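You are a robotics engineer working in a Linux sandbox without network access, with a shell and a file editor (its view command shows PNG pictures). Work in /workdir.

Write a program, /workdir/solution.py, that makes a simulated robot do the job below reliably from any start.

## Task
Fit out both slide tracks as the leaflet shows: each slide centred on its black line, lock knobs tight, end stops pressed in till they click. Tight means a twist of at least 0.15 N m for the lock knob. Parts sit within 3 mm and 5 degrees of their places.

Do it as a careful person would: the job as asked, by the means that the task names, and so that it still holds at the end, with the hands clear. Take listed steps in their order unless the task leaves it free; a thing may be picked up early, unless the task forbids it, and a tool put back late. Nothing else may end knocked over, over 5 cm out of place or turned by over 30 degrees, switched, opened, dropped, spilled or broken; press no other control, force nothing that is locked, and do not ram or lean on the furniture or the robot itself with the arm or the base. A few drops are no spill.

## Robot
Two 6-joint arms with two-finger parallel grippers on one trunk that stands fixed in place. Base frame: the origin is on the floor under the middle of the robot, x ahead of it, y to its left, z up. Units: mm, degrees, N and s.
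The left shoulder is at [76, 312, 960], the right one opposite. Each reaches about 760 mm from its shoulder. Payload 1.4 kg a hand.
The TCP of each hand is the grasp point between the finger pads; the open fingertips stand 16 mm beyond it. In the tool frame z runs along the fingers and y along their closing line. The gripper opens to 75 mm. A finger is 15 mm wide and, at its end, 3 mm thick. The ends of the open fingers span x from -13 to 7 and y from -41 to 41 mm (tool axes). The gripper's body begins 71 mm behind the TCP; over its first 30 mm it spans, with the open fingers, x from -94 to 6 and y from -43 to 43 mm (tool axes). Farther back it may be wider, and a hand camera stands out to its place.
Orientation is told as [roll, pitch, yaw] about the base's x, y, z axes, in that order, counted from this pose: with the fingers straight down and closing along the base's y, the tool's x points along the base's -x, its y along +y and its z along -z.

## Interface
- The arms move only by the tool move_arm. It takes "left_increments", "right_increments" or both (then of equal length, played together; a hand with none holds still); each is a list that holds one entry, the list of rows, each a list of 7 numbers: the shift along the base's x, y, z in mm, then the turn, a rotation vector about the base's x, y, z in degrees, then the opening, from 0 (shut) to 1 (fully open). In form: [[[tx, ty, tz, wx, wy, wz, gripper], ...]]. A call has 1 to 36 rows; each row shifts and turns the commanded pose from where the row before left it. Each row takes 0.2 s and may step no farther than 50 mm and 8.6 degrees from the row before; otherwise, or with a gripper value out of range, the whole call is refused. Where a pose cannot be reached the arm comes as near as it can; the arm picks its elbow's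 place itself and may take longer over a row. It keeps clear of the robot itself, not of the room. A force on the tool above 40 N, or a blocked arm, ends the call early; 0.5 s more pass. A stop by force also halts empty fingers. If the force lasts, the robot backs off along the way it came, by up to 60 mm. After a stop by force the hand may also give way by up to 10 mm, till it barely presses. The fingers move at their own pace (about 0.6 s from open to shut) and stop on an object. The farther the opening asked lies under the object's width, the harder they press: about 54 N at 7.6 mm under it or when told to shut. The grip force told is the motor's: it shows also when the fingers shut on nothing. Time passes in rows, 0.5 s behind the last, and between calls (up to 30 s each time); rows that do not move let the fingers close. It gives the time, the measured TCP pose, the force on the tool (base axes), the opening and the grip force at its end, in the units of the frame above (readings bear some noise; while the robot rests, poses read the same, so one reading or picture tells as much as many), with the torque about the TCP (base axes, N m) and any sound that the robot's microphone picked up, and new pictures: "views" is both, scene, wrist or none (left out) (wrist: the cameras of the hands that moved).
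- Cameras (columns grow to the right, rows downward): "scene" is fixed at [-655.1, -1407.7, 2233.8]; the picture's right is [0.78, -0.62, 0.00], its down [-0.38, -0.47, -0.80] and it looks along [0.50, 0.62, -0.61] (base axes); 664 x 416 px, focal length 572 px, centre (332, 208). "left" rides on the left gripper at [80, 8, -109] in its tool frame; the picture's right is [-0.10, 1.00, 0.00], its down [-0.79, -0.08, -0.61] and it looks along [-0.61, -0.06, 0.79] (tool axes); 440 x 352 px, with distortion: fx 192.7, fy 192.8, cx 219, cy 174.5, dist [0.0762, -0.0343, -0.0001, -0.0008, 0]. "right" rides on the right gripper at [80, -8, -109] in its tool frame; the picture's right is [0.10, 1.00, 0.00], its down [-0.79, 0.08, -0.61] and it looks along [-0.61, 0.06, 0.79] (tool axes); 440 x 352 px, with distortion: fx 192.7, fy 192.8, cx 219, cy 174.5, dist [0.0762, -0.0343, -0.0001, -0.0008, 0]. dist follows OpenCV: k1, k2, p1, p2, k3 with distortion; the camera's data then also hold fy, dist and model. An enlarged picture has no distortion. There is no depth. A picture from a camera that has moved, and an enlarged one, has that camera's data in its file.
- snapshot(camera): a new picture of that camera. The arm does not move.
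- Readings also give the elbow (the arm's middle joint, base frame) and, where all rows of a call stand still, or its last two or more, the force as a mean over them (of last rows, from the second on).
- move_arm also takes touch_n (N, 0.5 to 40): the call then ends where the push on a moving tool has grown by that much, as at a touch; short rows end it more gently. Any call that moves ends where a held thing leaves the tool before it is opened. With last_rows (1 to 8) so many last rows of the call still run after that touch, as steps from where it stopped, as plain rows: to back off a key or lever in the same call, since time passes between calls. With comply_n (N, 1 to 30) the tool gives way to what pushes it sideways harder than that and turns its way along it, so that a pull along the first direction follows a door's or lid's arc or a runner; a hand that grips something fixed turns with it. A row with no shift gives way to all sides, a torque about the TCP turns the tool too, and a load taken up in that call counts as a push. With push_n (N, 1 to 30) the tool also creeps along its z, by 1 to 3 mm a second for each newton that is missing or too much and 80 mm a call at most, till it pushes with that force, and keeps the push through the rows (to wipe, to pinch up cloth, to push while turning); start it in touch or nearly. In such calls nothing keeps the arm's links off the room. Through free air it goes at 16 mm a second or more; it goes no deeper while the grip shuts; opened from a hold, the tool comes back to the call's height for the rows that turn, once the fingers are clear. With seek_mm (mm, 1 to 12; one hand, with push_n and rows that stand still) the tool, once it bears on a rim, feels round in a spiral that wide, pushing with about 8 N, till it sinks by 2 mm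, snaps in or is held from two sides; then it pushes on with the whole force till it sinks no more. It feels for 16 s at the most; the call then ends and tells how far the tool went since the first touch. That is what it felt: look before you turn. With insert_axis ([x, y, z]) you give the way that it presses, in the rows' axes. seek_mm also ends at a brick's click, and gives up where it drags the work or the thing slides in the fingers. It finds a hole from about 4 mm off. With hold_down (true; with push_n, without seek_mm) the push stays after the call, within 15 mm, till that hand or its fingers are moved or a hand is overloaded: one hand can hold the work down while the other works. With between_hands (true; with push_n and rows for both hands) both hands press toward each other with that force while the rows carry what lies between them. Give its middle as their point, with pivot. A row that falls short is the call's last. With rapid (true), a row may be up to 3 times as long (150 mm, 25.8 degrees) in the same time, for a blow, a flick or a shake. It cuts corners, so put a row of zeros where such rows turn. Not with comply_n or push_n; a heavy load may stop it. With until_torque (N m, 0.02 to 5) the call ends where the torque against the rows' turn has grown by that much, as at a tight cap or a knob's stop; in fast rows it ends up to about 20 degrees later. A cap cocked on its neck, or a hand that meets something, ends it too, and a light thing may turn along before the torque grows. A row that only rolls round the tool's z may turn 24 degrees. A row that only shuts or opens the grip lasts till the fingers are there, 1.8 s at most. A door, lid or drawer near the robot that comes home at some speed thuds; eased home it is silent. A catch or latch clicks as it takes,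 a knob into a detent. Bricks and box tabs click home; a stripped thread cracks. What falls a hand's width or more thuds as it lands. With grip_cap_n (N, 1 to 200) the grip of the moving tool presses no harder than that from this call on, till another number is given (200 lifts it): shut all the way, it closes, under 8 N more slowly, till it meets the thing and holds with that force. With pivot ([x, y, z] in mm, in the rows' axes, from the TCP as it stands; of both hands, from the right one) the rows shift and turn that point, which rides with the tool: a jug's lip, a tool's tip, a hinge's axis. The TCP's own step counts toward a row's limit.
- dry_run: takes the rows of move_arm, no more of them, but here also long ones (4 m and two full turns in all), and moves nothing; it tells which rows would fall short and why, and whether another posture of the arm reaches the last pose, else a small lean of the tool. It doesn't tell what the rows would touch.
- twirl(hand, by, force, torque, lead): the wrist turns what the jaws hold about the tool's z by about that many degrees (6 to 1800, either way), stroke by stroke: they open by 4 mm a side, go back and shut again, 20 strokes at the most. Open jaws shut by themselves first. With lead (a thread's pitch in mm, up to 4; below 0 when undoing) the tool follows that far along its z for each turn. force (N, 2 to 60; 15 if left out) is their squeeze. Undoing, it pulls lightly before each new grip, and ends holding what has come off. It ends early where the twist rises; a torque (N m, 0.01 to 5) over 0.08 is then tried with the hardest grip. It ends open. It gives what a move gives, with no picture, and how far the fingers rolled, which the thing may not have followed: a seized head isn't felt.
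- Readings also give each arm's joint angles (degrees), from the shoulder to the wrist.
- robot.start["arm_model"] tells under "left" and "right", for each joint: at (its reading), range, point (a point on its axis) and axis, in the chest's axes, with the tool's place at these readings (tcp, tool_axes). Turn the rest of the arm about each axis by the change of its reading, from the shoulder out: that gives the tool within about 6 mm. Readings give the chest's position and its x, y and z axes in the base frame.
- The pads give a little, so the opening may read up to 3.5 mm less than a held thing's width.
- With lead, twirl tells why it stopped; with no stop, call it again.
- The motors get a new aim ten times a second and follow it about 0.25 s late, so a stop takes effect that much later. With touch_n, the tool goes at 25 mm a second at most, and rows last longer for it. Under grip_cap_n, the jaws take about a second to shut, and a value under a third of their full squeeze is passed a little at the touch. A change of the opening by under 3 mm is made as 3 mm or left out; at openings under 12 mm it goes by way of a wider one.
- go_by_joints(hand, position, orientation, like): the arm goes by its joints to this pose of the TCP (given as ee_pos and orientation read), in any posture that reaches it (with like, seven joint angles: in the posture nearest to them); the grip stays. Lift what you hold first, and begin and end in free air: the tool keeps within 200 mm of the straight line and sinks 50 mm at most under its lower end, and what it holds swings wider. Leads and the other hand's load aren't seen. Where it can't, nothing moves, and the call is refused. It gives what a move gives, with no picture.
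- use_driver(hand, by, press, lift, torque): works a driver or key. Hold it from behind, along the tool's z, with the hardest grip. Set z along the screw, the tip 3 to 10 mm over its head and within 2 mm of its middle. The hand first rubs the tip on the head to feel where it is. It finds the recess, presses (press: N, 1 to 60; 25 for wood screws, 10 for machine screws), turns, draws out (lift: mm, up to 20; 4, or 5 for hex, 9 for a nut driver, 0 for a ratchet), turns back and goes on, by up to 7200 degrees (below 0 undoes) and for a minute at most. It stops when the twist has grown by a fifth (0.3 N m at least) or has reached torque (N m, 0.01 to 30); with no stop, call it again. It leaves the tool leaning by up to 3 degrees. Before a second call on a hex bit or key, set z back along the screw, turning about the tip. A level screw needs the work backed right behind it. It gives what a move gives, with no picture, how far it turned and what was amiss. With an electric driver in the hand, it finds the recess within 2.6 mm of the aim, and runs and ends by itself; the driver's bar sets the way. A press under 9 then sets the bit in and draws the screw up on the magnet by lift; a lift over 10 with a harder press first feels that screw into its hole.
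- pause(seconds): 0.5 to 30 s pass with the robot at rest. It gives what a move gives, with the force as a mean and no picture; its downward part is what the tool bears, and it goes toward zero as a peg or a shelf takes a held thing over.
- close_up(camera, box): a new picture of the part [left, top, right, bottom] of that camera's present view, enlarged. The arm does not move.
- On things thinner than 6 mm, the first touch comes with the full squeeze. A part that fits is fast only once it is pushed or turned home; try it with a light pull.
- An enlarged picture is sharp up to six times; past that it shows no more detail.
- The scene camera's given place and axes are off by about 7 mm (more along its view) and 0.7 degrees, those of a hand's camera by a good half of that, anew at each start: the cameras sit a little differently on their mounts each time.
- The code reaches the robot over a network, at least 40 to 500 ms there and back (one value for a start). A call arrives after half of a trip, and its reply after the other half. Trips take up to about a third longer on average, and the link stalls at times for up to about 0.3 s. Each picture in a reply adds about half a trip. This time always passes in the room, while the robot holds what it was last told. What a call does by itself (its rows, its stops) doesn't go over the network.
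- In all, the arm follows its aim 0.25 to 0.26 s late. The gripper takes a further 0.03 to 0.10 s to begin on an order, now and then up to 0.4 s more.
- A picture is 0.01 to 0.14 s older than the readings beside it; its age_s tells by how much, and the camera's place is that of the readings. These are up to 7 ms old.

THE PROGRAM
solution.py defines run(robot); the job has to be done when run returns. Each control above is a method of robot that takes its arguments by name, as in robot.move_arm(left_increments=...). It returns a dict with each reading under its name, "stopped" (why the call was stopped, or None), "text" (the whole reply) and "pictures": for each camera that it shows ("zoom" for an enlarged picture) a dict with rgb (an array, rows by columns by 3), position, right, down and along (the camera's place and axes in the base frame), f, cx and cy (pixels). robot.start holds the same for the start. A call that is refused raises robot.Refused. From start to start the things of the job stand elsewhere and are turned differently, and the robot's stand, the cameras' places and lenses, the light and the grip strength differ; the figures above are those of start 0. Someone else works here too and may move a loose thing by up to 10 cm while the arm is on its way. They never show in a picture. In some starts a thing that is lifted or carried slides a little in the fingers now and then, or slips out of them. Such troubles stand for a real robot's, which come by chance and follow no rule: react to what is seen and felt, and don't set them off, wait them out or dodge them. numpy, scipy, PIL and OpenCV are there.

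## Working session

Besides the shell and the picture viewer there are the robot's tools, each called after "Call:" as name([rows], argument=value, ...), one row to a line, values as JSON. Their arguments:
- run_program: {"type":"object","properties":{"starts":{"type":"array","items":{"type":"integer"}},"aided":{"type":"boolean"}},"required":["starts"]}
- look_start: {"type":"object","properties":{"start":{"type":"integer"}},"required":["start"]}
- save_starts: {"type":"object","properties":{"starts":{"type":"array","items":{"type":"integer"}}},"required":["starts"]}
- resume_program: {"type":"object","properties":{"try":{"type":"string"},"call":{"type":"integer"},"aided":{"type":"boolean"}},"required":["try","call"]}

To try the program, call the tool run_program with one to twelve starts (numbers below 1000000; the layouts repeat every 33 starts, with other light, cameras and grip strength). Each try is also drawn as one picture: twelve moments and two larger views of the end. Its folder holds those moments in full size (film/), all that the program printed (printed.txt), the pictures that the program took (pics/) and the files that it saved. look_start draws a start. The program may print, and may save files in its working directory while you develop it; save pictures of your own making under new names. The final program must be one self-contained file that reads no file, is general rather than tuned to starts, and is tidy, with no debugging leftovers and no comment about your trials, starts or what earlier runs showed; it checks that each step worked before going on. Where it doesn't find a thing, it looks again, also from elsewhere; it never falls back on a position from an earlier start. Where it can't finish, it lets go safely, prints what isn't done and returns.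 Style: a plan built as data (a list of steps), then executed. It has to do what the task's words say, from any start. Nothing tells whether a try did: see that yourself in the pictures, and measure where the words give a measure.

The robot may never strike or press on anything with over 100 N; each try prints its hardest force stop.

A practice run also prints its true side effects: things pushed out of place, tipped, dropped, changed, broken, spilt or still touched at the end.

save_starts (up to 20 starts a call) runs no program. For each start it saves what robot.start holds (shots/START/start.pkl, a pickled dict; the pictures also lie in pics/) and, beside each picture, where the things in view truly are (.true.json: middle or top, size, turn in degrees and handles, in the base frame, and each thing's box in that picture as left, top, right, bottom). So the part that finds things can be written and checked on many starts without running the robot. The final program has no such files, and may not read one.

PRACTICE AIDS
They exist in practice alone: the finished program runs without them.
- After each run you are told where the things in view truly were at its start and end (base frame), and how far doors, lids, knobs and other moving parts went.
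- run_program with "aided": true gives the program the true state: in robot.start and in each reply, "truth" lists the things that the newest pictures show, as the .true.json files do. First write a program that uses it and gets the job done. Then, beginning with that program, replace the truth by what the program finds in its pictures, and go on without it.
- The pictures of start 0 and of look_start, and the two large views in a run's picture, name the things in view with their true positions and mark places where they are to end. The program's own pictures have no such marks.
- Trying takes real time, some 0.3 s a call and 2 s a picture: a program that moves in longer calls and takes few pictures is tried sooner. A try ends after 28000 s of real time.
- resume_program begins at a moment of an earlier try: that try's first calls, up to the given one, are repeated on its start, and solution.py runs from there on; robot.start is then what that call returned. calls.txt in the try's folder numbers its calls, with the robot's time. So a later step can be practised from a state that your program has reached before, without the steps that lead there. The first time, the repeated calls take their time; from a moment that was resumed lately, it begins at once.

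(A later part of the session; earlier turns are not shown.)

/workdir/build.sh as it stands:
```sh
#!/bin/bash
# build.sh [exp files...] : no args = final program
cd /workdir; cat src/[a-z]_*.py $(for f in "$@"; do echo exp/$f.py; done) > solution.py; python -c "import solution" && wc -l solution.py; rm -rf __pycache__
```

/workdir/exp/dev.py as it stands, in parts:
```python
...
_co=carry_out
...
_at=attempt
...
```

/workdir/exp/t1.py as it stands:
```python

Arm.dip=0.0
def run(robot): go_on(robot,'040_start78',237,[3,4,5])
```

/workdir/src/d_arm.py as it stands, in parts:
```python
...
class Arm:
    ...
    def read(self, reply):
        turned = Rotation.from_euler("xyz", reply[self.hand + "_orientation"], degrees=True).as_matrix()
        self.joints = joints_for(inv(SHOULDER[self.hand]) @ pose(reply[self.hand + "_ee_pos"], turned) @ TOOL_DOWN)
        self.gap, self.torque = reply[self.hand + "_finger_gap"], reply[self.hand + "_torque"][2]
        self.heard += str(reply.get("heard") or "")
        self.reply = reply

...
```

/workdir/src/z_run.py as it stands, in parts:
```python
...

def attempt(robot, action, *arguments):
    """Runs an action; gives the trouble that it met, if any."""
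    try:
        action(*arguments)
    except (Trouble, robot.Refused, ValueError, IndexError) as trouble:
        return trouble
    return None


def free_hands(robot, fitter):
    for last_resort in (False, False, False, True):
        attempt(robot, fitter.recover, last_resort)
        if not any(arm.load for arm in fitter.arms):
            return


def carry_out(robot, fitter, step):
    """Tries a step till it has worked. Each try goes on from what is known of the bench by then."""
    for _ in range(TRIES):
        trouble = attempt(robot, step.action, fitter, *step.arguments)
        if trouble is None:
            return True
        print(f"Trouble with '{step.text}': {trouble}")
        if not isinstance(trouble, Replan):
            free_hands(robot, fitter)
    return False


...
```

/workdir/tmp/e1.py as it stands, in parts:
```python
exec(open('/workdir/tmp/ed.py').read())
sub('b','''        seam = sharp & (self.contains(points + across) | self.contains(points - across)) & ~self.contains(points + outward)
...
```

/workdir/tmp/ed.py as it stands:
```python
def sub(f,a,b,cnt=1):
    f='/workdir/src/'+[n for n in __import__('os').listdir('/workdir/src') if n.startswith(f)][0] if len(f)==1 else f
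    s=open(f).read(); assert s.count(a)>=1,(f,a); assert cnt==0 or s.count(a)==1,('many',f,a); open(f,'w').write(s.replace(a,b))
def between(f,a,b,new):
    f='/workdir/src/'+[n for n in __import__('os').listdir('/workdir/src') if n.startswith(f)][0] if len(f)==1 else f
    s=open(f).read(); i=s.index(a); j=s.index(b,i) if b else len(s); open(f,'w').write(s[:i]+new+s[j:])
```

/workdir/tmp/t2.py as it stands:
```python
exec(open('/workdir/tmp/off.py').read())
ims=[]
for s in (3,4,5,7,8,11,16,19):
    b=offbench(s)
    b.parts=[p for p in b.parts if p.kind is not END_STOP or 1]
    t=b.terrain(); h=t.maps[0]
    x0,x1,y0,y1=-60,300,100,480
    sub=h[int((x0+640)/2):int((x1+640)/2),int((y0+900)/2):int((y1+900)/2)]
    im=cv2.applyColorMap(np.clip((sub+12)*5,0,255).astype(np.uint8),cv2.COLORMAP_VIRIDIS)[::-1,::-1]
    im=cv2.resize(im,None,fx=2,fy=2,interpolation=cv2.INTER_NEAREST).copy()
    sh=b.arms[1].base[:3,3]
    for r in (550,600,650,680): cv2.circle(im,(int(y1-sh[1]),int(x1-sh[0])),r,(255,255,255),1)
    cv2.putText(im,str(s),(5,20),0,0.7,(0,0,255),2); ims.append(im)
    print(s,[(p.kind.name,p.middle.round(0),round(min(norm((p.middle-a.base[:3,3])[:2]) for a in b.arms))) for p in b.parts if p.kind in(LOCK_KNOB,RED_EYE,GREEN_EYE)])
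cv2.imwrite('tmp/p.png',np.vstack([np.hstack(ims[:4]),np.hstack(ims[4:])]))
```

```bash
cd /workdir && python - <<'E'
exec(open('/workdir/tmp/ed.py').read())
sub('z','''    """Runs an action; gives the trouble that it met, if any."""''','''    """Runs an action; gives the trouble that it met, if any. No error may leave a part in the hand."""''')
sub('z','except (Trouble, robot.Refused, ValueError, IndexError) as trouble:','except Exception as trouble:')
s=open('src/z_run.py').read()
s=s.replace('def attempt(robot, action','def attempt(action').replace('attempt(robot, ','attempt(').replace('def free_hands(robot, fitter)','def free_hands(fitter)').replace('free_hands(robot, fitter)','free_hands(fitter)').replace('carry_out(robot, fitter','carry_out(fitter')
open('src/z_run.py','w').write(s)
E
tail -42 src/z_run.py; cat exp/dev.py; awk 'length>120{print FILENAME": "FNR}' src/*.py; cat tmp/sum.sh; cat tmp/errs.py
```

```text
    Step("take the hands clear", Fitter.park),
]
TRIES = 12


def attempt(action, *arguments):
    """Runs an action; gives the trouble that it met, if any. No error may leave a part in the hand."""
    try:
        action(*arguments)
    except Exception as trouble:
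        return trouble
    return None


def free_hands(fitter):
    for last_resort in (False, False, False, True):
        attempt(fitter.recover, last_resort)
        if not any(arm.load for arm in fitter.arms):
            return


def carry_out(fitter, step):
    """Tries a step till it has worked. Each try goes on from what is known of the bench by then."""
    for _ in range(TRIES):
        trouble = attempt(step.action, fitter, *step.arguments)
        if trouble is None:
            return True
        print(f"Trouble with '{step.text}': {trouble}")
        if not isinstance(trouble, Replan):
            free_hands(fitter)
    return False


def run(robot):
    fitter = Fitter(robot)
    for index, step in enumerate(PLAN):
        if not carry_out(fitter, step):
            free_hands(fitter)
            attempt(fitter.park)
            print("Not done: " + "; ".join(left.text for left in PLAN[index:]))
            return
    print("Both slide tracks are fitted out.")


# ======================= development wrapper =======================
import pickle, time, os, functools, traceback, sys
np.set_printoptions(precision=2, suppress=True, linewidth=220)
_LOG = open('dev.txt', 'w'); _T0 = time.time(); _DEPTH = [0]
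def L(*a):
    _LOG.write(f'{_REC.n:4d} ' + ' ' * _DEPTH[0] + ' ' + ' '.join(str(x) for x in a) + '\n'); _LOG.flush()
class Rec:
    def __init__(s): s.n = 0; s.robot = None; s.truth = None
    def attach(s, robot):
        s.robot = robot; s.start = robot.start; s.Refused = robot.Refused; s.f = open('calls.pkl', 'wb'); s.truth = robot.start.get('truth')
        s.dump('start', {}, robot.start); return s
    def dump(s, name, kw, rep):
        r = dict(rep)
        if 'pictures' in r: r['pictures'] = {k: {**p, 'rgb': cv2.imencode('.png', np.ascontiguousarray(p['rgb']), [cv2.IMWRITE_PNG_COMPRESSION, 1])[1]} for k, p in r['pictures'].items()}
        pickle.dump((s.n, name, kw, r), s.f); s.f.flush()
    def __getattr__(s, name):
        fn = getattr(s.robot, name)
        def call(**kw):
            try: rep = fn(**kw)
            except s.Refused as e:
                L('REFUSED', name, e); raise
            s.n += 1; s.dump(name, kw, rep); s.truth = rep.get('truth', s.truth)
            odd = {k: v for k, v in rep.items() if 'of its own' not in k and not k.startswith(('left_', 'right_', 'chest', 'left joints', 'right joints')) and k not in ('text', 'time_s', 'pictures', 'truth', 'stops so far') and v is not None}
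            if odd: L('>>', str({k: v for k, v in odd.items() if not k.startswith('stopped in')})[:130])
            return rep
        return call
_REC = Rec()
def _s(v):
    if isinstance(v, Fit): return f'Fit({v.score:.2f},{v.count},{_s(v.frame)})'
    if isinstance(v, Part): return f'<{v.kind.name} {_s(v.frame)}>'
    if isinstance(v, Kind): return v.name
    if isinstance(v, Arm): return v.hand
    if isinstance(v, np.ndarray):
        if v.shape == (4, 4): return f'{v[:3, 3].round(1)}{rotvec(v).round(1)}'
        return str(v.round(1)) if v.size <= 8 else f'arr{v.shape}'
    if isinstance(v, (list, tuple)): return '(' + ','.join(_s(x) for x in v[:4]) + (f',..{len(v)}' if len(v) > 4 else '') + ')'
    if isinstance(v, float): return f'{v:.2f}'
    if isinstance(v, (int, str, bool, np.bool_)) or v is None: return str(v)
    return type(v).__name__
def trace(cls, name, enter=False, post=None, args=True):
    fn = getattr(cls, name)
    @functools.wraps(fn)
    def w(self, *a, **k):
        head = name + (' ' + ' '.join(_s(x) for x in a) + ''.join(f' {n}={_s(x)}' for n, x in k.items()) if args else '')
        if enter: L(head + ' {', f'[real {time.time() - _T0:.0f}]')
        _DEPTH[0] += 1
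        try: r = fn(self, *a, **k)
        except Exception as e:
            _DEPTH[0] -= 1; L(name, 'RAISED', repr(e)); raise
        _DEPTH[0] -= 1
        L('}' if enter else head, '->', _s(r), post(self, r, *a, **k) if post else '')
        return r
    setattr(cls, name, w)
def _drive(s, r, path, *a, **k):
    return f"{s.hand[0]} t{s.reply['time_s']} n{len(path)} q{s.joints.round(0)} dq{s.joints - path[-1]} dp{(s.tool[:3, 3] - s.frames(path[-1])[-1][:3, 3]).round(1)} at{s.tool[:3, 3].round(1)} F{s.reply[s.hand + '_contact_force']} gap{s.gap} T{s.torque}"
trace(Arm, 'drive', post=_drive, args=False)
trace(Arm, 'grip', post=lambda s, r, *a, **k: f"gap {s.gap} force {s.reply[s.hand + '_finger_force']} at{s.tool[:3, 3].round(1)}")
trace(Arm, 'find_fingers', post=lambda s, r: offset(s.told_mount, s.mount))
trace(Bench, 'note', post=lambda s, r, arm, *a: f'mend at tool {difference(inv(arm.mend) @ arm.tool, arm.tool)}')
trace(Bench, 'see_leaflet', args=False, post=lambda s, r, *a: f'{s.leaflet_merit:.2f} {_s(s.leaflet[1])}')
trace(Bench, 'calibrate', True, post=lambda s, r, arm: f'{arm.errors} deck {_s(inv(s.deck))}')
trace(Bench, 'match', args=False, post=lambda s, r, arm, view, kind, *a, **k: kind.name)
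trace(Bench, 'identify', post=lambda s, r, *a: _truth(s, r) if r else ''); trace(Bench, 'survey', True)
trace(Hands, 'pick', True); trace(Hands, 'put_down', True); trace(Hands, 'locate', post=lambda s, r, arm, part, *a, **k: _s(part) + _truth(s, part))
trace(Hands, 'see_load', post=lambda s, r, arm, *a, **k: _s(arm.held) + ' -> ' + _s(arm.tool @ arm.held) + _truth(s, Part(arm.load.kind, arm.tool @ arm.held)))
trace(Hands, 'lose'); trace(Arm, 'settle', args=False)
_plan = plan_carry
def plan_carry(b, part, *a, **k):
    t = time.time(); c = _plan(b, part, *a, **k)
    if c is None: L('PLAN none', _s(part)); return c
    L('PLAN', _s(part), c.arm.hand, 'w', c.width, 'o', round(c.opening), 'lean', _lean(part.frame @ c.pick), '>', _lean(c.target @ c.grip), 'to', _s(c.target), c.final, f'{time.time() - t:.1f}s')
    return c
def _lean(t): return round(math.degrees(math.acos(np.clip(-t[2, 2], -1, 1))))
_fs = fit_shape
def fit_shape(views, shape, *a, **k):
    f = _fs(views, shape, *a, **k); _LAST[0] = f; return f
_LAST = [None]
_BC={0:(560,0),1:(560,-50),2:(510,100),3:(510,-100),4:(510,-100),8:(510,-100),16:(510,-100),5:(460,-150),6:(510,0),11:(510,0),7:(510,100),9:(510,100),10:(510,100),12:(460,-50),14:(460,100),15:(460,0),17:(460,0),19:(410,-200),13:(460,50),18:(510,-100)}
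def _truth(b, part):
    s = f' last {_LAST[0].score:.2f}/{_LAST[0].count}'
    if not _REC.truth: return s
    c = np.array([*_BC[int(getattr(_REC.robot, '__dict__', {}).get('run', os.getcwd()).split('start')[-1]) % 33], 752])
    ts = [t for t in _REC.truth if t['name'] in part.kind.name]
    if not ts: return s
    t = min(ts, key=lambda t: norm(np.array(t['centre']) - c - part.middle))
    return s + f" TRUTH d{(part.middle - np.array(t['centre']) + c).round(1)} yaw {t['yaw']} tilt {t['tilt']}"
class _P(pickle.Pickler):
    def persistent_id(s, o):
        if o is _REC or isinstance(o, Rec): return '_REC'
        if isinstance(o, (Kind, Shape)): return next((n for n, v in globals().items() if v is o), None)
class _U(pickle.Unpickler):
    def persistent_load(s, n): return globals()[n]
    def find_class(s, m, n): return globals()[n] if n in globals() and isinstance(globals()[n], type) else super().find_class(m, n)
def _flat(o): return {k: v for k, v in o.__dict__.items()}
def save(b, note='', **extra):
    ix = lambda lst, o: next((i for i, x in enumerate(lst) if x is o), None)
    arms = [{**_flat(a), 'load': ix(b.parts, a.load), 'reply': {k: v for k, v in a.reply.items() if k != 'pictures'}} for a in b.arms]
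    st = {**_flat(b), 'arms': arms, 'parts': [_flat(p) for p in b.parts], 'busy': ix(b.arms, b.busy), 'shunned': []}
    with open(f'state_{_REC.n}.pkl', 'wb') as f: _P(f).dump((st, extra))
    L('SAVED', note, f'[real {time.time() - _T0:.0f}]')
def restore(cls, run, n):
    st, extra = _U(open(f'/workdir/runs/{run}/state_{n}.pkl', 'rb')).load(); _REC.n = n
    b = cls.__new__(cls); b.__dict__.update(st); b.parts = [Part(**p) for p in st['parts']]; b.arms = []
    for d in st['arms']:
        a = Arm.__new__(Arm); a.__dict__.update(d); a.load = None if d['load'] is None else b.parts[d['load']]; b.arms.append(a)
    b.busy = None if st['busy'] is None else b.arms[st['busy']]
    return b, extra
for _n in ('straddle','find_hole','press','insert','twist','tighten','recover','set_aside','rake'): trace(Fitter, _n, True)
trace(Fitter,'plan_twist',post=lambda s,r,*a: f'lean {_lean(r[1][0])}')
trace(Fitter,'enter',True); trace(Fitter,'cheapest',args=False,post=lambda s,r,*a: f'lean {_lean(r[1])}')
_co=carry_out
def carry_out(robot,fitter,step):
    L('STEP',step.text,f'[real {time.time() - _T0:.0f}]'); save(fitter,'before step',step=PLAN.index(step)); return _co(robot,fitter,step)
_at=attempt
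def attempt(robot,action,*a):
    t=_at(robot,action,*a)
    if t is not None: L('TROUBLE',repr(t)[:110],'' if isinstance(t,Trouble) else ''.join(traceback.format_exception(t)))
    return t
print=lambda *a: None if a[0].startswith('Trouble') else L('PRINT',*a)
_run=run
def run(robot):
    try: _run(_REC.attach(robot))
    except Exception: L('CRASH',traceback.format_exc())
    L('END',f'[real {time.time() - _T0:.0f}]')
def go_on(robot,runname,n,steps=None):
    _REC.attach(robot); b,ex=restore(Fitter,runname,n)
    try:
        for step in ([PLAN[i] for i in steps] if steps else PLAN[ex['step']:]):
            if not carry_out(_REC,b,step): L('FAILED'); break
        save(b,'end',step=len(PLAN))
    except Exception: L('CRASH',traceback.format_exc())
    L('END',f'[real {time.time() - _T0:.0f}]')
trace(Fitter, 'push', True); trace(Fitter, 'plan_push', post=lambda s, r, *a: f'lean {_lean(r[1])}')
#!/bin/bash
# sum.sh NNN : one compact line per start
for d in $(ls -d /workdir/runs/$1_start* | sort -t t -k3 -n); do
python - $d <<'P'
import sys,re
d=sys.argv[1]; o=[]; step=-1; last=None; n=0
for l in open(d+'/dev.txt'):
    m=re.match(r' *(\d+) +(STEP|TROUBLE|CRASH|END|PRINT|REFUSED|>>) ?(.*)',l)
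    if not m: continue
    c,k,t=m.groups()
    if k=='STEP': step+=1; continue
    if k=='>>':
        if 'snap' in t and 'stopped' not in t or 'torque grew' in t: continue
        t=re.sub(r"stopped in row \d+ \(\w+ hand\): ","",t)[1:58]
    if k=='TROUBLE': t=re.sub(r"^(\w)\w+\(.(the )?",r"\1:",t)[:60].rstrip("')\" ")
    if k=='PRINT': t=t[:30]
    if k=='END': t='END '+t
    if k=='CRASH': t='CRASH'
    if t==last: n+=1; continue
    o.append((f'x{n+1} ' if n else '')+f'[{step}@{c}] {t}'); last=t; n=0
print(d.split('_')[-1],'; '.join(o if len(o)<12 else o[:8]+['...']+o[-2:]))
P
done
# final position errors from the last truth in the recordings
import sys,glob,re,pickle
sys.path.insert(0,'/workdir/tmp')
from replay import load
import numpy as np
BC={0:(560,0),1:(560,-50),2:(510,100),3:(510,-100),4:(510,-100),8:(510,-100),16:(510,-100),5:(460,-150),6:(510,0),11:(510,0),7:(510,100),9:(510,100),10:(510,100),12:(460,-50),14:(460,100),15:(460,0),17:(460,0),19:(410,-200),13:(460,50),18:(510,-100)}
for d in sorted(glob.glob(f'/workdir/runs/{sys.argv[1]}_start*')):
    s=int(d.split('start')[-1]); c=BC[s%33]; last={}
    for n,name,kw,r in load(d.split('/')[-1]):
        for t in r.get('truth') or []:
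            x,y,z=np.array(t['centre'])-[*c,752]
            if abs(abs(x)-48)<4 and abs(y)<150 and t['name'] in('snap slide','hinge car','eye slide'):
                last[t['name'][:4],int(np.sign(x))]=y-{'snap slide':75,'hinge car':0,'eye slide':-75}[t['name']]
    print(s,{k[0]+('P' if k[1]>0 else 'S'):round(float(v),1) for k,v in sorted(last.items())})
```

```bash
cd /workdir && python - <<'E'
s=open('exp/dev.py').read()
s=s.replace('def carry_out(robot,fitter,step)','def carry_out(fitter,step)').replace('_co(robot,fitter,step)','_co(fitter,step)').replace('def attempt(robot,action,*a)','def attempt(action,*a)').replace('_at(robot,action,*a)','_at(action,*a)').replace('carry_out(_REC,b,step)','carry_out(b,step)')
open('exp/dev.py','w').write(s)
E
grep -n "attempt\|carry_out" exp/t1.py exp/t2.py; ./build.sh dev; df -h /workdir | tail -1; du -sh runs
```

```text
2380 solution.py
/dev/vda        252G   13G   70G  15% /
11G	runs
```

Call:
run_program(starts=[85,102,103,104,105,106,107,108,109,110,111,112], aided=true)

```text
start 85: the program ran to its end; ended at 2034 s after 1122 calls; force stops 0; side effects: none; picture: runs/043_start85/film.png
truly, at the start (base frame, mm): snap slide middle [212.0, -576.0, 752.0], turned -127.0 degrees; hinge car middle [212.0, -335.0, 762.0], turned -80.0 degrees; eye slide middle [407.0, -501.0, 760.0], turned 159.0 degrees; snap slide middle [375.0, -660.0, 752.0], turned -33.0 degrees; hinge car middle [477.0, -612.0, 762.0], turned 76.0 degrees; eye slide middle [284.0, -503.0, 760.0], turned -137.0 degrees; lock knob middle [515.0, 202.0, 752.0], turned 42.0 degrees; lock knob middle [663.0, 29.0, 752.0], turned 65.0 degrees; end stop middle [272.0, 159.0, 751.0], turned -173.0 degrees; end stop middle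 [324.0, 146.0, 751.0], turned 164.0 degrees; end stop middle [382.0, 112.0, 751.0], turned -120.0 degrees; end stop middle [266.0, 99.0, 751.0], turned -62.0 degrees; slide track leaflet middle [631.0, -243.0, 873.0], turned -95.0 degrees; hood bow middle [390.0, -729.0, 836.0], turned 0.0 degrees
truly, at the end (base frame, mm): snap slide middle [362.0, -124.0, 764.0], turned 90.0 degrees; hinge car middle [362.0, -200.0, 774.0], turned -91.0 degrees; eye slide middle [361.0, -275.0, 772.0], turned -90.0 degrees; hinge car middle [458.0, -199.0, 774.0], turned -91.0 degrees; eye slide middle [458.0, -275.0, 772.0], turned 90.0 degrees; lock knob middle [362.0, -219.0, 792.0], turned 67.0 degrees; lock knob middle [458.0, -218.0, 792.0], turned -81.0 degrees; end stop middle [362.0, -328.0, 764.0], turned 90.0 degrees; end stop middle [458.0, -328.0, 764.0], turned 92.0 degrees; end stop middle [458.0, -72.0, 764.0], turned -91.0 degrees; end stop middle [362.0, -72.0, 764.0], turned -89.0 degrees; hood bow middle [390.0, -729.0, 836.0], turned 0.0 degrees; hood bow middle [390.0, -801.0, 836.0], turned 0.0 degrees

start 102: the program ran to its end; ended at 1828 s after 1034 calls; force stops 0; side effects: none; picture: runs/043_start102/film.png
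truly, at the start (base frame, mm): snap slide middle [379.0, -406.0, 752.0], turned 75.0 degrees; hinge car middle [345.0, -252.0, 762.0], turned 153.0 degrees; eye slide middle [473.0, -395.0, 760.0], turned -71.0 degrees; snap slide middle [465.0, -515.0, 752.0], turned -83.0 degrees; hinge car middle [573.0, -366.0, 762.0], turned 33.0 degrees; eye slide middle [570.0, -463.0, 760.0], turned -6.0 degrees; lock knob middle [658.0, 296.0, 752.0], turned -10.0 degrees; lock knob middle [519.0, 142.0, 752.0], turned 117.0 degrees; end stop middle [370.0, 99.0, 751.0], turned -113.0 degrees; end stop middle [325.0, 255.0, 751.0], turned -124.0 degrees; end stop middle [340.0, 152.0, 751.0], turned -18.0 degrees; end stop middle [414.0, 201.0, 751.0], turned -90.0 degrees; hood bow middle [490.0, -629.0, 836.0], turned 0.0 degrees
truly, at the end (base frame, mm): snap slide middle [557.0, -25.0, 764.0], turned -90.0 degrees; hinge car middle [462.0, -100.0, 774.0], turned -91.0 degrees; eye slide middle [462.0, -174.0, 772.0], turned 90.0 degrees; snap slide middle [462.0, -25.0, 764.0], turned 90.0 degrees; hinge car middle [558.0, -100.0, 774.0], turned -91.0 degrees; eye slide middle [558.0, -176.0, 772.0], turned 90.0 degrees; lock knob middle [462.0, -119.0, 792.0], turned 66.0 degrees; lock knob middle [558.0, -119.0, 792.0], turned 141.0 degrees; end stop middle [558.0, 28.0, 764.0], turned -91.0 degrees; end stop middle [462.0, -228.0, 764.0], turned 90.0 degrees; end stop middle [462.0, 28.0, 764.0], turned 90.0 degrees; end stop middle [558.0, -228.0, 764.0], turned 90.0 degrees; hood bow middle [490.0, -629.0, 836.0], turned 0.0 degrees; hood bow middle [490.0, -701.0, 836.0], turned 0.0 degrees

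start 103: the program ran to its end; ended at 2458 s after 1142 calls; force stops 0; side effects: none; picture: runs/043_start103/film.png
truly, at the start (base frame, mm): snap slide middle [323.0, -35.0, 752.0], turned -44.0 degrees; hinge car middle [339.0, -272.0, 762.0], turned -174.0 degrees; eye slide middle [606.0, -450.0, 760.0], turned 168.0 degrees; snap slide middle [348.0, -336.0, 752.0], turned 28.0 degrees; hinge car middle [618.0, -546.0, 762.0], turned -138.0 degrees; eye slide middle [723.0, -411.0, 760.0], turned 26.0 degrees; lock knob middle [466.0, 205.0, 752.0], turned -147.0 degrees; lock knob middle [619.0, 100.0, 750.0], turned -101.0 degrees; end stop middle [353.0, 142.0, 751.0], turned -90.0 degrees; end stop middle [368.0, 326.0, 751.0], turned -170.0 degrees; end stop middle [525.0, 225.0, 751.0], turned -111.0 degrees; end stop middle [500.0, 321.0, 751.0], turned -123.0 degrees
truly, at the end (base frame, mm): snap slide middle [462.0, -25.0, 764.0], turned 90.0 degrees; hinge car middle [558.0, -99.0, 774.0], turned -91.0 degrees; eye slide middle [462.0, -175.0, 772.0], turned 90.0 degrees; snap slide middle [558.0, -25.0, 764.0], turned -90.0 degrees; hinge car middle [462.0, -99.0, 774.0], turned -91.0 degrees; eye slide middle [558.0, -174.0, 772.0], turned -90.0 degrees; lock knob middle [558.0, -118.0, 792.0], turned 80.0 degrees; lock knob middle [462.0, -118.0, 792.0], turned 93.0 degrees; end stop middle [558.0, 28.0, 764.0], turned -92.0 degrees; end stop middle [462.0, -228.0, 764.0], turned -91.0 degrees; end stop middle [462.0, 28.0, 764.0], turned -89.0 degrees; end stop middle [558.0, -228.0, 764.0], turned 89.0 degrees; hood bow middle [490.0, -629.0, 836.0], turned 0.0 degrees; hood bow middle [490.0, -701.0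, 836.0], turned 0.0 degrees

start 104: the program ran to its end; ended at 1809 s after 1028 calls; force stops 0; side effects: none; picture: runs/043_start104/film.png
truly, at the start (base frame, mm): snap slide middle [274.0, -419.0, 752.0], turned 10.0 degrees; hinge car middle [288.0, -253.0, 762.0], turned 15.0 degrees; eye slide middle [366.0, -555.0, 760.0], turned 136.0 degrees; snap slide middle [549.0, -429.0, 752.0], turned -42.0 degrees; hinge car middle [318.0, -496.0, 762.0], turned 175.0 degrees; eye slide middle [615.0, -459.0, 760.0], turned -112.0 degrees; lock knob middle [567.0, 198.0, 752.0], turned -43.0 degrees; lock knob middle [490.0, 131.0, 752.0], turned 55.0 degrees; end stop middle [300.0, 137.0, 751.0], turned -62.0 degrees; end stop middle [286.0, 215.0, 751.0], turned -33.0 degrees; end stop middle [400.0, 120.0, 751.0], turned 145.0 degrees; end stop middle [394.0, 209.0, 751.0], turned 141.0 degrees; slide track leaflet middle [672.0, -147.0, 873.0], turned -92.0 degrees
truly, at the end (base frame, mm): snap slide middle [413.0, -75.0, 764.0], turned -90.0 degrees; hinge car middle [508.0, -151.0, 774.0], turned -91.0 degrees; eye slide middle [412.0, -225.0, 772.0], turned -90.0 degrees; snap slide middle [508.0, -74.0, 764.0], turned 90.0 degrees; hinge car middle [412.0, -151.0, 774.0], turned -91.0 degrees; eye slide middle [508.0, -226.0, 772.0], turned -90.0 degrees; lock knob middle [412.0, -170.0, 792.0], turned 113.0 degrees; lock knob middle [508.0, -170.0, 792.0], turned -116.0 degrees; end stop middle [412.0, -22.0, 764.0], turned -92.0 degrees; end stop middle [412.0, -278.0, 764.0], turned -91.0 degrees; end stop middle [508.0, -22.0, 764.0], turned -91.0 degrees; end stop middle [508.0, -278.0, 764.0], turned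 90.0 degrees; hood bow middle [440.0, -679.0, 836.0], turned 0.0 degrees; hood bow middle [440.0, -751.0, 836.0], turned 0.0 degrees

start 105: the program ran to its end; ended at 1879 s after 1047 calls; force stops 0; side effects: none; picture: runs/043_start105/film.png
truly, at the start (base frame, mm): snap slide middle [341.0, 129.0, 752.0], turned -117.0 degrees; hinge car middle [340.0, -347.0, 762.0], turned -172.0 degrees; eye slide middle [677.0, -222.0, 760.0], turned 33.0 degrees; snap slide middle [634.0, -408.0, 752.0], turned 134.0 degrees; hinge car middle [352.0, -226.0, 762.0], turned 40.0 degrees; eye slide middle [575.0, -314.0, 760.0], turned -162.0 degrees; lock knob middle [624.0, 377.0, 752.0], turned -15.0 degrees; lock knob middle [582.0, 269.0, 752.0], turned 116.0 degrees; end stop middle [375.0, 318.0, 751.0], turned -46.0 degrees; end stop middle [328.0, 406.0, 751.0], turned 114.0 degrees; end stop middle [505.0, 314.0, 751.0], turned -111.0 degrees; end stop middle [442.0, 371.0, 751.0], turned 12.0 degrees
truly, at the end (base frame, mm): snap slide middle [462.0, 75.0, 764.0], turned -90.0 degrees; hinge car middle [462.0, -1.0, 774.0], turned -91.0 degrees; eye slide middle [462.0, -75.0, 772.0], turned 90.0 degrees; snap slide middle [558.0, 76.0, 764.0], turned -88.0 degrees; hinge car middle [558.0, 1.0, 774.0], turned -91.0 degrees; eye slide middle [558.0, -76.0, 772.0], turned -90.0 degrees; lock knob middle [462.0, -20.0, 792.0], turned 141.0 degrees; lock knob middle [558.0, -18.0, 792.0], turned 142.0 degrees; end stop middle [462.0, 128.0, 764.0], turned -89.0 degrees; end stop middle [462.0, -128.0, 764.0], turned -91.0 degrees; end stop middle [558.0, 128.0, 764.0], turned -91.0 degrees; end stop middle [558.0, -128.0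, 764.0], turned 89.0 degrees; hood bow middle [490.0, -529.0, 836.0], turned 0.0 degrees; hood bow middle [490.0, -601.0, 836.0], turned 0.0 degrees; thumb nut middle [328.0, -750.0, 750.0], turned -90.0 degrees; teak pad middle [490.0, -670.0, 750.0], turned -90.0 degrees

start 106: the program ran to its end; ended at 2367 s after 1252 calls; force stops 1, the hardest at 47 N; side effects: none; picture: runs/043_start106/film.png
truly, at the start (base frame, mm): snap slide middle [493.0, -307.0, 752.0], turned 176.0 degrees; hinge car middle [352.0, 105.0, 762.0], turned 15.0 degrees; eye slide middle [581.0, -228.0, 760.0], turned -65.0 degrees; snap slide middle [348.0, -142.0, 752.0], turned -89.0 degrees; hinge car middle [451.0, -195.0, 762.0], turned -41.0 degrees; eye slide middle [732.0, -220.0, 760.0], turned 91.0 degrees; lock knob middle [660.0, 529.0, 752.0], turned 108.0 degrees; lock knob middle [681.0, 332.0, 752.0], turned -23.0 degrees; end stop middle [316.0, 408.0, 751.0], turned -111.0 degrees; end stop middle [378.0, 378.0, 751.0], turned -87.0 degrees; end stop middle [494.0, 379.0, 751.0], turned -86.0 degrees; end stop middle [456.0, 511.0, 751.0], turned -117.0 degrees; hood bow middle [490.0, -429.0, 836.0], turned 0.0 degrees; hood bow middle [490.0, -501.0, 836.0], turned 0.0 degrees; thumb nut middle [328.0, -650.0, 750.0], turned -90.0 degrees; teak pad middle [490.0, -570.0, 750.0], turned -90.0 degrees
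truly, at the end (base frame, mm): snap slide middle [463.0, 175.0, 764.0], turned -90.0 degrees; hinge car middle [462.0, 100.0, 774.0], turned -90.0 degrees; eye slide middle [463.0, 24.0, 772.0], turned 90.0 degrees; snap slide middle [558.0, 174.0, 764.0], turned 90.0 degrees; hinge car middle [558.0, 100.0, 774.0], turned -91.0 degrees; eye slide middle [558.0, 25.0, 772.0], turned 90.0 degrees; lock knob middle [462.0, 81.0, 792.0], turned 112.0 degrees; lock knob middle [558.0, 81.0, 792.0], turned -54.0 degrees; end stop middle [558.0, -28.0, 764.0], turned 89.0 degrees; end stop middle [462.0, 228.0, 764.0], turned -91.0 degrees; end stop middle [558.0, 228.0, 764.0], turned -90.0 degrees; end stop middle [462.0, -28.0, 764.0], turned -91.0 degrees; hood bow middle [490.0, -429.0, 836.0], turned 0.0 degrees; hood bow middle [490.0, -501.0, 836.0], turned 0.0 degrees; thumb nut middle [328.0, -650.0, 750.0], turned -90.0 degrees; teak pad middle [490.0, -570.0, 750.0], turned -90.0 degrees

start 107: the program ran to its end; ended at 2494 s after 1409 calls; force stops 0; side effects: none; picture: runs/043_start107/film.png
truly, at the start (base frame, mm): snap slide middle [347.0, -317.0, 752.0], turned -126.0 degrees; hinge car middle [343.0, -221.0, 762.0], turned -149.0 degrees; eye slide middle [519.0, -465.0, 760.0], turned 70.0 degrees; snap slide middle [398.0, -407.0, 752.0], turned 4.0 degrees; hinge car middle [359.0, -562.0, 762.0], turned 45.0 degrees; eye slide middle [710.0, -389.0, 760.0], turned 94.0 degrees; lock knob middle [578.0, 300.0, 752.0], turned 32.0 degrees; end stop middle [434.0, 221.0, 751.0], turned -115.0 degrees; end stop middle [387.0, 320.0, 751.0], turned -129.0 degrees; end stop middle [482.0, 171.0, 751.0], turned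 72.0 degrees; end stop middle [498.0, 279.0, 751.0], turned -105.0 degrees; slide track leaflet middle [735.0, -136.0, 873.0], turned -91.0 degrees
truly, at the end (base frame, mm): snap slide middle [461.0, -26.0, 764.0], turned 90.0 degrees; hinge car middle [558.0, -101.0, 774.0], turned -91.0 degrees; eye slide middle [462.0, -175.0, 772.0], turned -90.0 degrees; snap slide middle [558.0, -24.0, 764.0], turned 91.0 degrees; hinge car middle [462.0, -99.0, 774.0], turned -91.0 degrees; eye slide middle [558.0, -175.0, 772.0], turned 90.0 degrees; lock knob middle [462.0, -118.0, 792.0], turned 162.0 degrees; lock knob middle [558.0, -120.0, 792.0], turned -174.0 degrees; end stop middle [462.0, 28.0, 764.0], turned -91.0 degrees; end stop middle [462.0, -228.0, 764.0], turned -90.0 degrees; end stop middle [558.0, 28.0, 764.0], turned 90.0 degrees; end stop middle [558.0, -228.0, 764.0], turned 89.0 degrees; hood bow middle [490.0, -629.0, 836.0], turned 0.0 degrees; hood bow middle [490.0, -701.0, 836.0], turned 0.0 degrees

start 108: the program ran to its end; ended at 2591 s after 1480 calls; force stops 0; side effects: none; picture: runs/043_start108/film.png
truly, at the start (base frame, mm): snap slide middle [314.0, -38.0, 752.0], turned -58.0 degrees; hinge car middle [332.0, 89.0, 762.0], turned -67.0 degrees; eye slide middle [521.0, -228.0, 760.0], turned 54.0 degrees; snap slide middle [460.0, -287.0, 752.0], turned -34.0 degrees; hinge car middle [599.0, -186.0, 762.0], turned -105.0 degrees; eye slide middle [434.0, -201.0, 760.0], turned 131.0 degrees; lock knob middle [537.0, 515.0, 752.0], turned 138.0 degrees; lock knob middle [467.0, 378.0, 752.0], turned 94.0 degrees; end stop middle [328.0, 334.0, 751.0], turned 33.0 degrees; end stop middle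 [353.0, 489.0, 751.0], turned 158.0 degrees; end stop middle [658.0, 354.0, 751.0], turned 175.0 degrees; end stop middle [447.0, 449.0, 751.0], turned -173.0 degrees
truly, at the end (base frame, mm): snap slide middle [462.0, 175.0, 764.0], turned 90.0 degrees; hinge car middle [462.0, 100.0, 774.0], turned -91.0 degrees; eye slide middle [462.0, 26.0, 772.0], turned 90.0 degrees; snap slide middle [558.0, 174.0, 764.0], turned -90.0 degrees; hinge car middle [558.0, 101.0, 774.0], turned -91.0 degrees; eye slide middle [558.0, 25.0, 772.0], turned -90.0 degrees; lock knob middle [462.0, 81.0, 792.0], turned -174.0 degrees; lock knob middle [558.0, 82.0, 792.0], turned 127.0 degrees; end stop middle [462.0, 228.0, 764.0], turned -89.0 degrees; end stop middle [462.0, -28.0, 764.0], turned 90.0 degrees; end stop middle [558.0, 228.0, 764.0], turned 90.0 degrees; end stop middle [558.0, -28.0, 764.0], turned 89.0 degrees; hood bow middle [490.0, -429.0, 836.0], turned 0.0 degrees; hood bow middle [490.0, -501.0, 836.0], turned 0.0 degrees; thumb nut middle [328.0, -650.0, 750.0], turned -90.0 degrees; teak pad middle [490.0, -570.0, 750.0], turned -90.0 degrees

start 109: the program ran to its end; ended at 2325 s after 1391 calls; force stops 0; side effects: none; picture: runs/043_start109/film.png
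truly, at the start (base frame, mm): snap slide middle [665.0, -144.0, 752.0], turned 137.0 degrees; hinge car middle [357.0, 120.0, 762.0], turned -85.0 degrees; eye slide middle [536.0, -351.0, 760.0], turned 147.0 degrees; snap slide middle [486.0, -203.0, 752.0], turned -141.0 degrees; hinge car middle [414.0, -223.0, 762.0], turned 47.0 degrees; eye slide middle [642.0, -288.0, 760.0], turned 87.0 degrees; lock knob middle [463.0, 514.0, 752.0], turned -146.0 degrees; lock knob middle [545.0, 409.0, 752.0], turned -174.0 degrees; end stop middle [376.0, 335.0, 751.0], turned 89.0 degrees; end stop middle [411.0, 438.0, 751.0], turned -118.0 degrees; end stop middle [635.0, 377.0, 751.0], turned 66.0 degrees; end stop middle [535.0, 528.0, 751.0], turned 65.0 degrees
truly, at the end (base frame, mm): snap slide middle [558.0, 175.0, 764.0], turned 90.0 degrees; hinge car middle [462.0, 100.0, 774.0], turned -91.0 degrees; eye slide middle [463.0, 25.0, 772.0], turned -90.0 degrees; snap slide middle [462.0, 175.0, 764.0], turned -90.0 degrees; hinge car middle [558.0, 99.0, 774.0], turned -91.0 degrees; eye slide middle [558.0, 25.0, 772.0], turned 90.0 degrees; lock knob middle [462.0, 81.0, 792.0], turned 140.0 degrees; lock knob middle [558.0, 80.0, 792.0], turned 153.0 degrees; end stop middle [462.0, 228.0, 764.0], turned 90.0 degrees; end stop middle [558.0, -28.0, 764.0], turned -92.0 degrees; end stop middle [558.0, 228.0, 764.0], turned 88.0 degrees; end stop middle [462.0, -28.0, 764.0], turned 89.0 degrees; hood bow middle [490.0, -429.0, 836.0], turned 0.0 degrees; hood bow middle [490.0, -501.0, 836.0], turned 0.0 degrees; thumb nut middle [328.0, -650.0, 750.0], turned -90.0 degrees; teak pad middle [490.0, -570.0, 750.0], turned -90.0 degrees

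start 110: the program ran to its end; ended at 2063 s after 1189 calls; force stops 0; side effects: none; picture: runs/043_start110/film.png
truly, at the start (base frame, mm): snap slide middle [391.0, -408.0, 752.0], turned -165.0 degrees; hinge car middle [471.0, -276.0, 762.0], turned 67.0 degrees; eye slide middle [654.0, -315.0, 760.0], turned 47.0 degrees; snap slide middle [351.0, 11.0, 752.0], turned -99.0 degrees; hinge car middle [380.0, -330.0, 762.0], turned -121.0 degrees; eye slide middle [572.0, -446.0, 760.0], turned 96.0 degrees; lock knob middle [420.0, 281.0, 752.0], turned 72.0 degrees; lock knob middle [663.0, 247.0, 752.0], turned -7.0 degrees; end stop middle [396.0, 373.0, 751.0], turned 137.0 degrees; end stop middle [343.0, 384.0, 751.0], turned 83.0 degrees; end stop middle [529.0, 282.0, 751.0], turned 6.0 degrees; end stop middle [489.0, 367.0, 751.0], turned -64.0 degrees; slide track leaflet middle [735.0, -25.0, 873.0], turned -93.0 degrees
truly, at the end (base frame, mm): snap slide middle [558.0, 75.0, 764.0], turned 90.0 degrees; hinge car middle [558.0, -1.0, 774.0], turned -91.0 degrees; eye slide middle [462.0, -75.0, 772.0], turned 90.0 degrees; snap slide middle [462.0, 75.0, 764.0], turned 90.0 degrees; hinge car middle [462.0, 0.0, 774.0], turned -91.0 degrees; eye slide middle [558.0, -74.0, 772.0], turned -90.0 degrees; lock knob middle [462.0, -19.0, 792.0], turned 97.0 degrees; lock knob middle [558.0, -20.0, 792.0], turned 114.0 degrees; end stop middle [558.0, -128.0, 764.0], turned -90.0 degrees; end stop middle [462.0, -128.0, 764.0], turned 91.0 degrees; end stop middle [558.0, 128.0, 764.0], turned -90.0 degrees; end stop middle [462.0, 128.0, 764.0], turned -90.0 degrees; hood bow middle [490.0, -529.0, 836.0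], turned 0.0 degrees; hood bow middle [490.0, -601.0, 836.0], turned 0.0 degrees; thumb nut middle [328.0, -750.0, 750.0], turned -90.0 degrees; teak pad middle [490.0, -670.0, 750.0], turned -90.0 degrees

start 111: the program ran to its end; ended at 2108 s after 1213 calls; force stops 0; side effects: none; picture: runs/043_start111/film.png
truly, at the start (base frame, mm): snap slide middle [462.0, -490.0, 752.0], turned -88.0 degrees; hinge car middle [573.0, -433.0, 762.0], turned 137.0 degrees; eye slide middle [285.0, -465.0, 760.0], turned 62.0 degrees; snap slide middle [301.0, -269.0, 752.0], turned -101.0 degrees; hinge car middle [370.0, -474.0, 762.0], turned 126.0 degrees; eye slide middle [370.0, -348.0, 760.0], turned 7.0 degrees; lock knob middle [607.0, 370.0, 752.0], turned 13.0 degrees; lock knob middle [500.0, 242.0, 753.0], turned -4.0 degrees; end stop middle [262.0, 299.0, 751.0], turned -10.0 degrees; end stop middle [359.0, 274.0, 751.0], turned 138.0 degrees; end stop middle [435.0, 243.0, 751.0], turned -124.0 degrees; end stop middle [479.0, 331.0, 751.0], turned -108.0 degrees; slide track leaflet middle [684.0, -11.0, 873.0], turned -94.0 degrees
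truly, at the end (base frame, mm): snap slide middle [412.0, 26.0, 764.0], turned -90.0 degrees; hinge car middle [508.0, -50.0, 774.0], turned -91.0 degrees; eye slide middle [412.0, -125.0, 772.0], turned -90.0 degrees; snap slide middle [509.0, 25.0, 764.0], turned 90.0 degrees; hinge car middle [412.0, -50.0, 774.0], turned -91.0 degrees; eye slide middle [508.0, -125.0, 772.0], turned -90.0 degrees; lock knob middle [412.0, -69.0, 792.0], turned 111.0 degrees; lock knob middle [508.0, -69.0, 792.0], turned -174.0 degrees; end stop middle [412.0, -178.0, 764.0], turned -91.0 degrees; end stop middle [412.0, 78.0, 764.0], turned 91.0 degrees; end stop middle [508.0, 78.0, 764.0], turned -90.0 degrees; end stop middle [508.0, -178.0, 764.0], turned 89.0 degrees; hood bow middle [440.0, -579.0, 836.0], turned 0.0 degrees; hood bow middle [440.0, -651.0, 836.0], turned 0.0 degrees; teak pad middle [440.0, -720.0, 750.0], turned -90.0 degrees; thumb nut middle [278.0, -800.0, 750.0], turned -90.0 degrees

start 112: the program ran to its end; ended at 2183 s after 1177 calls; force stops 0; side effects: none; picture: runs/043_start112/film.png
truly, at the start (base frame, mm): snap slide middle [291.0, -5.0, 752.0], turned 14.0 degrees; hinge car middle [332.0, -221.0, 762.0], turned -123.0 degrees; eye slide middle [471.0, -340.0, 760.0], turned -123.0 degrees; snap slide middle [665.0, -312.0, 752.0], turned 87.0 degrees; hinge car middle [386.0, -349.0, 762.0], turned 165.0 degrees; eye slide middle [545.0, -225.0, 760.0], turned -113.0 degrees; lock knob middle [466.0, 367.0, 752.0], turned -152.0 degrees; lock knob middle [566.0, 309.0, 752.0], turned 84.0 degrees; end stop middle [276.0, 246.0, 751.0], turned 129.0 degrees; end stop middle [292.0, 378.0, 751.0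], turned -108.0 degrees; end stop middle [369.0, 310.0, 751.0], turned 106.0 degrees; end stop middle [380.0, 365.0, 751.0], turned -94.0 degrees; hood bow middle [440.0, -479.0, 836.0], turned 0.0 degrees; hood bow middle [440.0, -551.0, 836.0], turned 0.0 degrees; teak pad middle [440.0, -620.0, 750.0], turned -90.0 degrees; thumb nut middle [278.0, -700.0, 750.0], turned -90.0 degrees
truly, at the end (base frame, mm): snap slide middle [412.0, 125.0, 764.0], turned 90.0 degrees; hinge car middle [508.0, 50.0, 774.0], turned -91.0 degrees; eye slide middle [412.0, -25.0, 772.0], turned -90.0 degrees; snap slide middle [508.0, 125.0, 764.0], turned 90.0 degrees; hinge car middle [412.0, 51.0, 774.0], turned -91.0 degrees; eye slide middle [508.0, -24.0, 772.0], turned -90.0 degrees; lock knob middle [412.0, 32.0, 792.0], turned -176.0 degrees; lock knob middle [508.0, 31.0, 792.0], turned 67.0 degrees; end stop middle [412.0, 178.0, 764.0], turned 89.0 degrees; end stop middle [412.0, -78.0, 764.0], turned -90.0 degrees; end stop middle [508.0, -78.0, 764.0], turned -92.0 degrees; end stop middle [508.0, 178.0, 764.0], turned -90.0 degrees; hood bow middle [440.0, -479.0, 836.0], turned 0.0 degrees; hood bow middle [440.0, -551.0, 836.0], turned 0.0 degrees; thumb nut middle [278.0, -700.0, 750.0], turned -90.0 degrees; teak pad middle [440.0, -620.0, 750.0], turned -90.0 degrees
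```

```bash
cd /workdir && bash tmp/sum.sh 043; python tmp/errs.py 043
```

```text
start85 [2@131] R:end stop was not where it had been; [2@134] R:end stop lies otherwise than it seemed to; [10@735] T:a place is out of reach; [14@1122] Both slide tracks are fitted o; [14@1122] END [real 2572]
start102 [14@1034] Both slide tracks are fitted o; [14@1034] END [real 2265]
start103 [1@127] R:end stop was not where it had been; [9@592] T:lock knob has slid in the fingers; [9@593] T:there is no place for the lock knob; x3 [10@807] R:lock knob was not where it had been; [14@1142] Both slide tracks are fitted o; [14@1142] END [real 2948]
start104 [14@1028] Both slide tracks are fitted o; [14@1028] END [real 2259]
start105 [9@515] T:a place is out of reach; [10@851] 'stopped': 'the held thing left the tool; the commanded p; [14@1047] Both slide tracks are fitted o; [14@1047] END [real 2386]
start106 [9@557] 'stopped': 'the force on the tool passed its limit at 47 ; [9@558] T:left arm was stopped on its way: stopped in row 35 (left h; [9@559] T:there is no place for the lock knob; x3 [9@568] R:lock knob lies otherwise than it seemed to; [14@1252] Both slide tracks are fitted o; [14@1252] END [real 2987]
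start107 [1@125] 'stopped': 'the arm was blocked (hand on something outsid; [3@186] R:snap slide does not stand in line with its track; [3@197] T:fingers did not shut on the snap slide; [3@265] R:snap slide was not where it had been; x2 [6@521] 'stopped': 'the held thing left the tool; the commanded p; [6@527] R:hinge car was not where it had been; [7@617] R:red eye slide does not stand in line with its track; [9@742] R:lock knob was not where it had been; [9@753] T:a place is out of reach; [14@1409] Both slide tracks are fitted o; [14@1409] END [real 3006]
start108 [8@555] T:green eye slide is caught on its way; x4 [14@1480] Both slide tracks are fitted o; [14@1480] END [real 3202]
start109 [1@115] T:end stop has slid in the fingers; [1@130] R:end stop was not where it had been; [1@144] T:end stop has slid in the fingers; x2 [14@1391] Both slide tracks are fitted o; [14@1391] END [real 2881]
start110 [8@498] T:green eye slide is caught on its way; [14@1189] Both slide tracks are fitted o; [14@1189] END [real 2551]
start111 [6@370] R:hinge car was not where it had been; [9@812] 'stopped': 'the held thing left the tool; the commanded p; [14@1213] Both slide tracks are fitted o; [14@1213] END [real 2663]
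start112 [1@101] R:end stop was not where it had been; [5@284] 'stopped': 'the held thing left the tool; the commanded p; [5@295] R:hinge car was not where it had been; [6@393] T:hinge car is caught on its way; [6@403] 'stopped': 'the held thing left the tool; the commanded p; [6@410] R:hinge car was not where it had been; [6@449] T:hinge car is caught on its way; [14@1177] Both slide tracks are fitted o; [14@1177] END [real 2713]
102 {'eye S': 1.0, 'eye P': -1.0, 'hingS': 0.0, 'hingP': 0.0, 'snapS': 0.0, 'snapP': 0.0}
103 {'eye S': 0.0, 'eye P': 1.0, 'hingS': 1.0, 'hingP': 1.0, 'snapS': 0.0, 'snapP': 0.0}
104 {'eye S': 0.0, 'eye P': -1.0, 'hingS': -1.0, 'hingP': -1.0, 'snapS': 0.0, 'snapP': 1.0}
105 {'eye S': 0.0, 'eye P': -1.0, 'hingS': -1.0, 'hingP': 1.0, 'snapS': 0.0, 'snapP': 1.0}
106 {'eye S': -1.0, 'eye P': 0.0, 'hingS': 0.0, 'hingP': 0.0, 'snapS': 0.0, 'snapP': -1.0}
107 {'eye S': 0.0, 'eye P': 0.0, 'hingS': 1.0, 'hingP': -1.0, 'snapS': -1.0, 'snapP': 1.0}
108 {'eye S': 1.0, 'eye P': 0.0, 'hingS': 0.0, 'hingP': 1.0, 'snapS': 0.0, 'snapP': -1.0}
109 {'eye S': 0.0, 'eye P': 0.0, 'hingS': 0.0, 'hingP': -1.0, 'snapS': 0.0, 'snapP': 0.0}
110 {'eye S': 0.0, 'eye P': 1.0, 'hingS': 0.0, 'hingP': -1.0, 'snapS': 0.0, 'snapP': 0.0}
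111 {'eye S': 0.0, 'eye P': 0.0, 'hingS': 0.0, 'hingP': 0.0, 'snapS': 1.0, 'snapP': 0.0}
112 {'eye S': 0.0, 'eye P': 1.0, 'hingS': 1.0, 'hingP': 0.0, 'snapS': 0.0, 'snapP': 0.0}
85 {'eye S': 0.0, 'eye P': 0.0, 'hingS': 0.0, 'hingP': 1.0, 'snapS': 1.0, 'snapP': 1.0}
```

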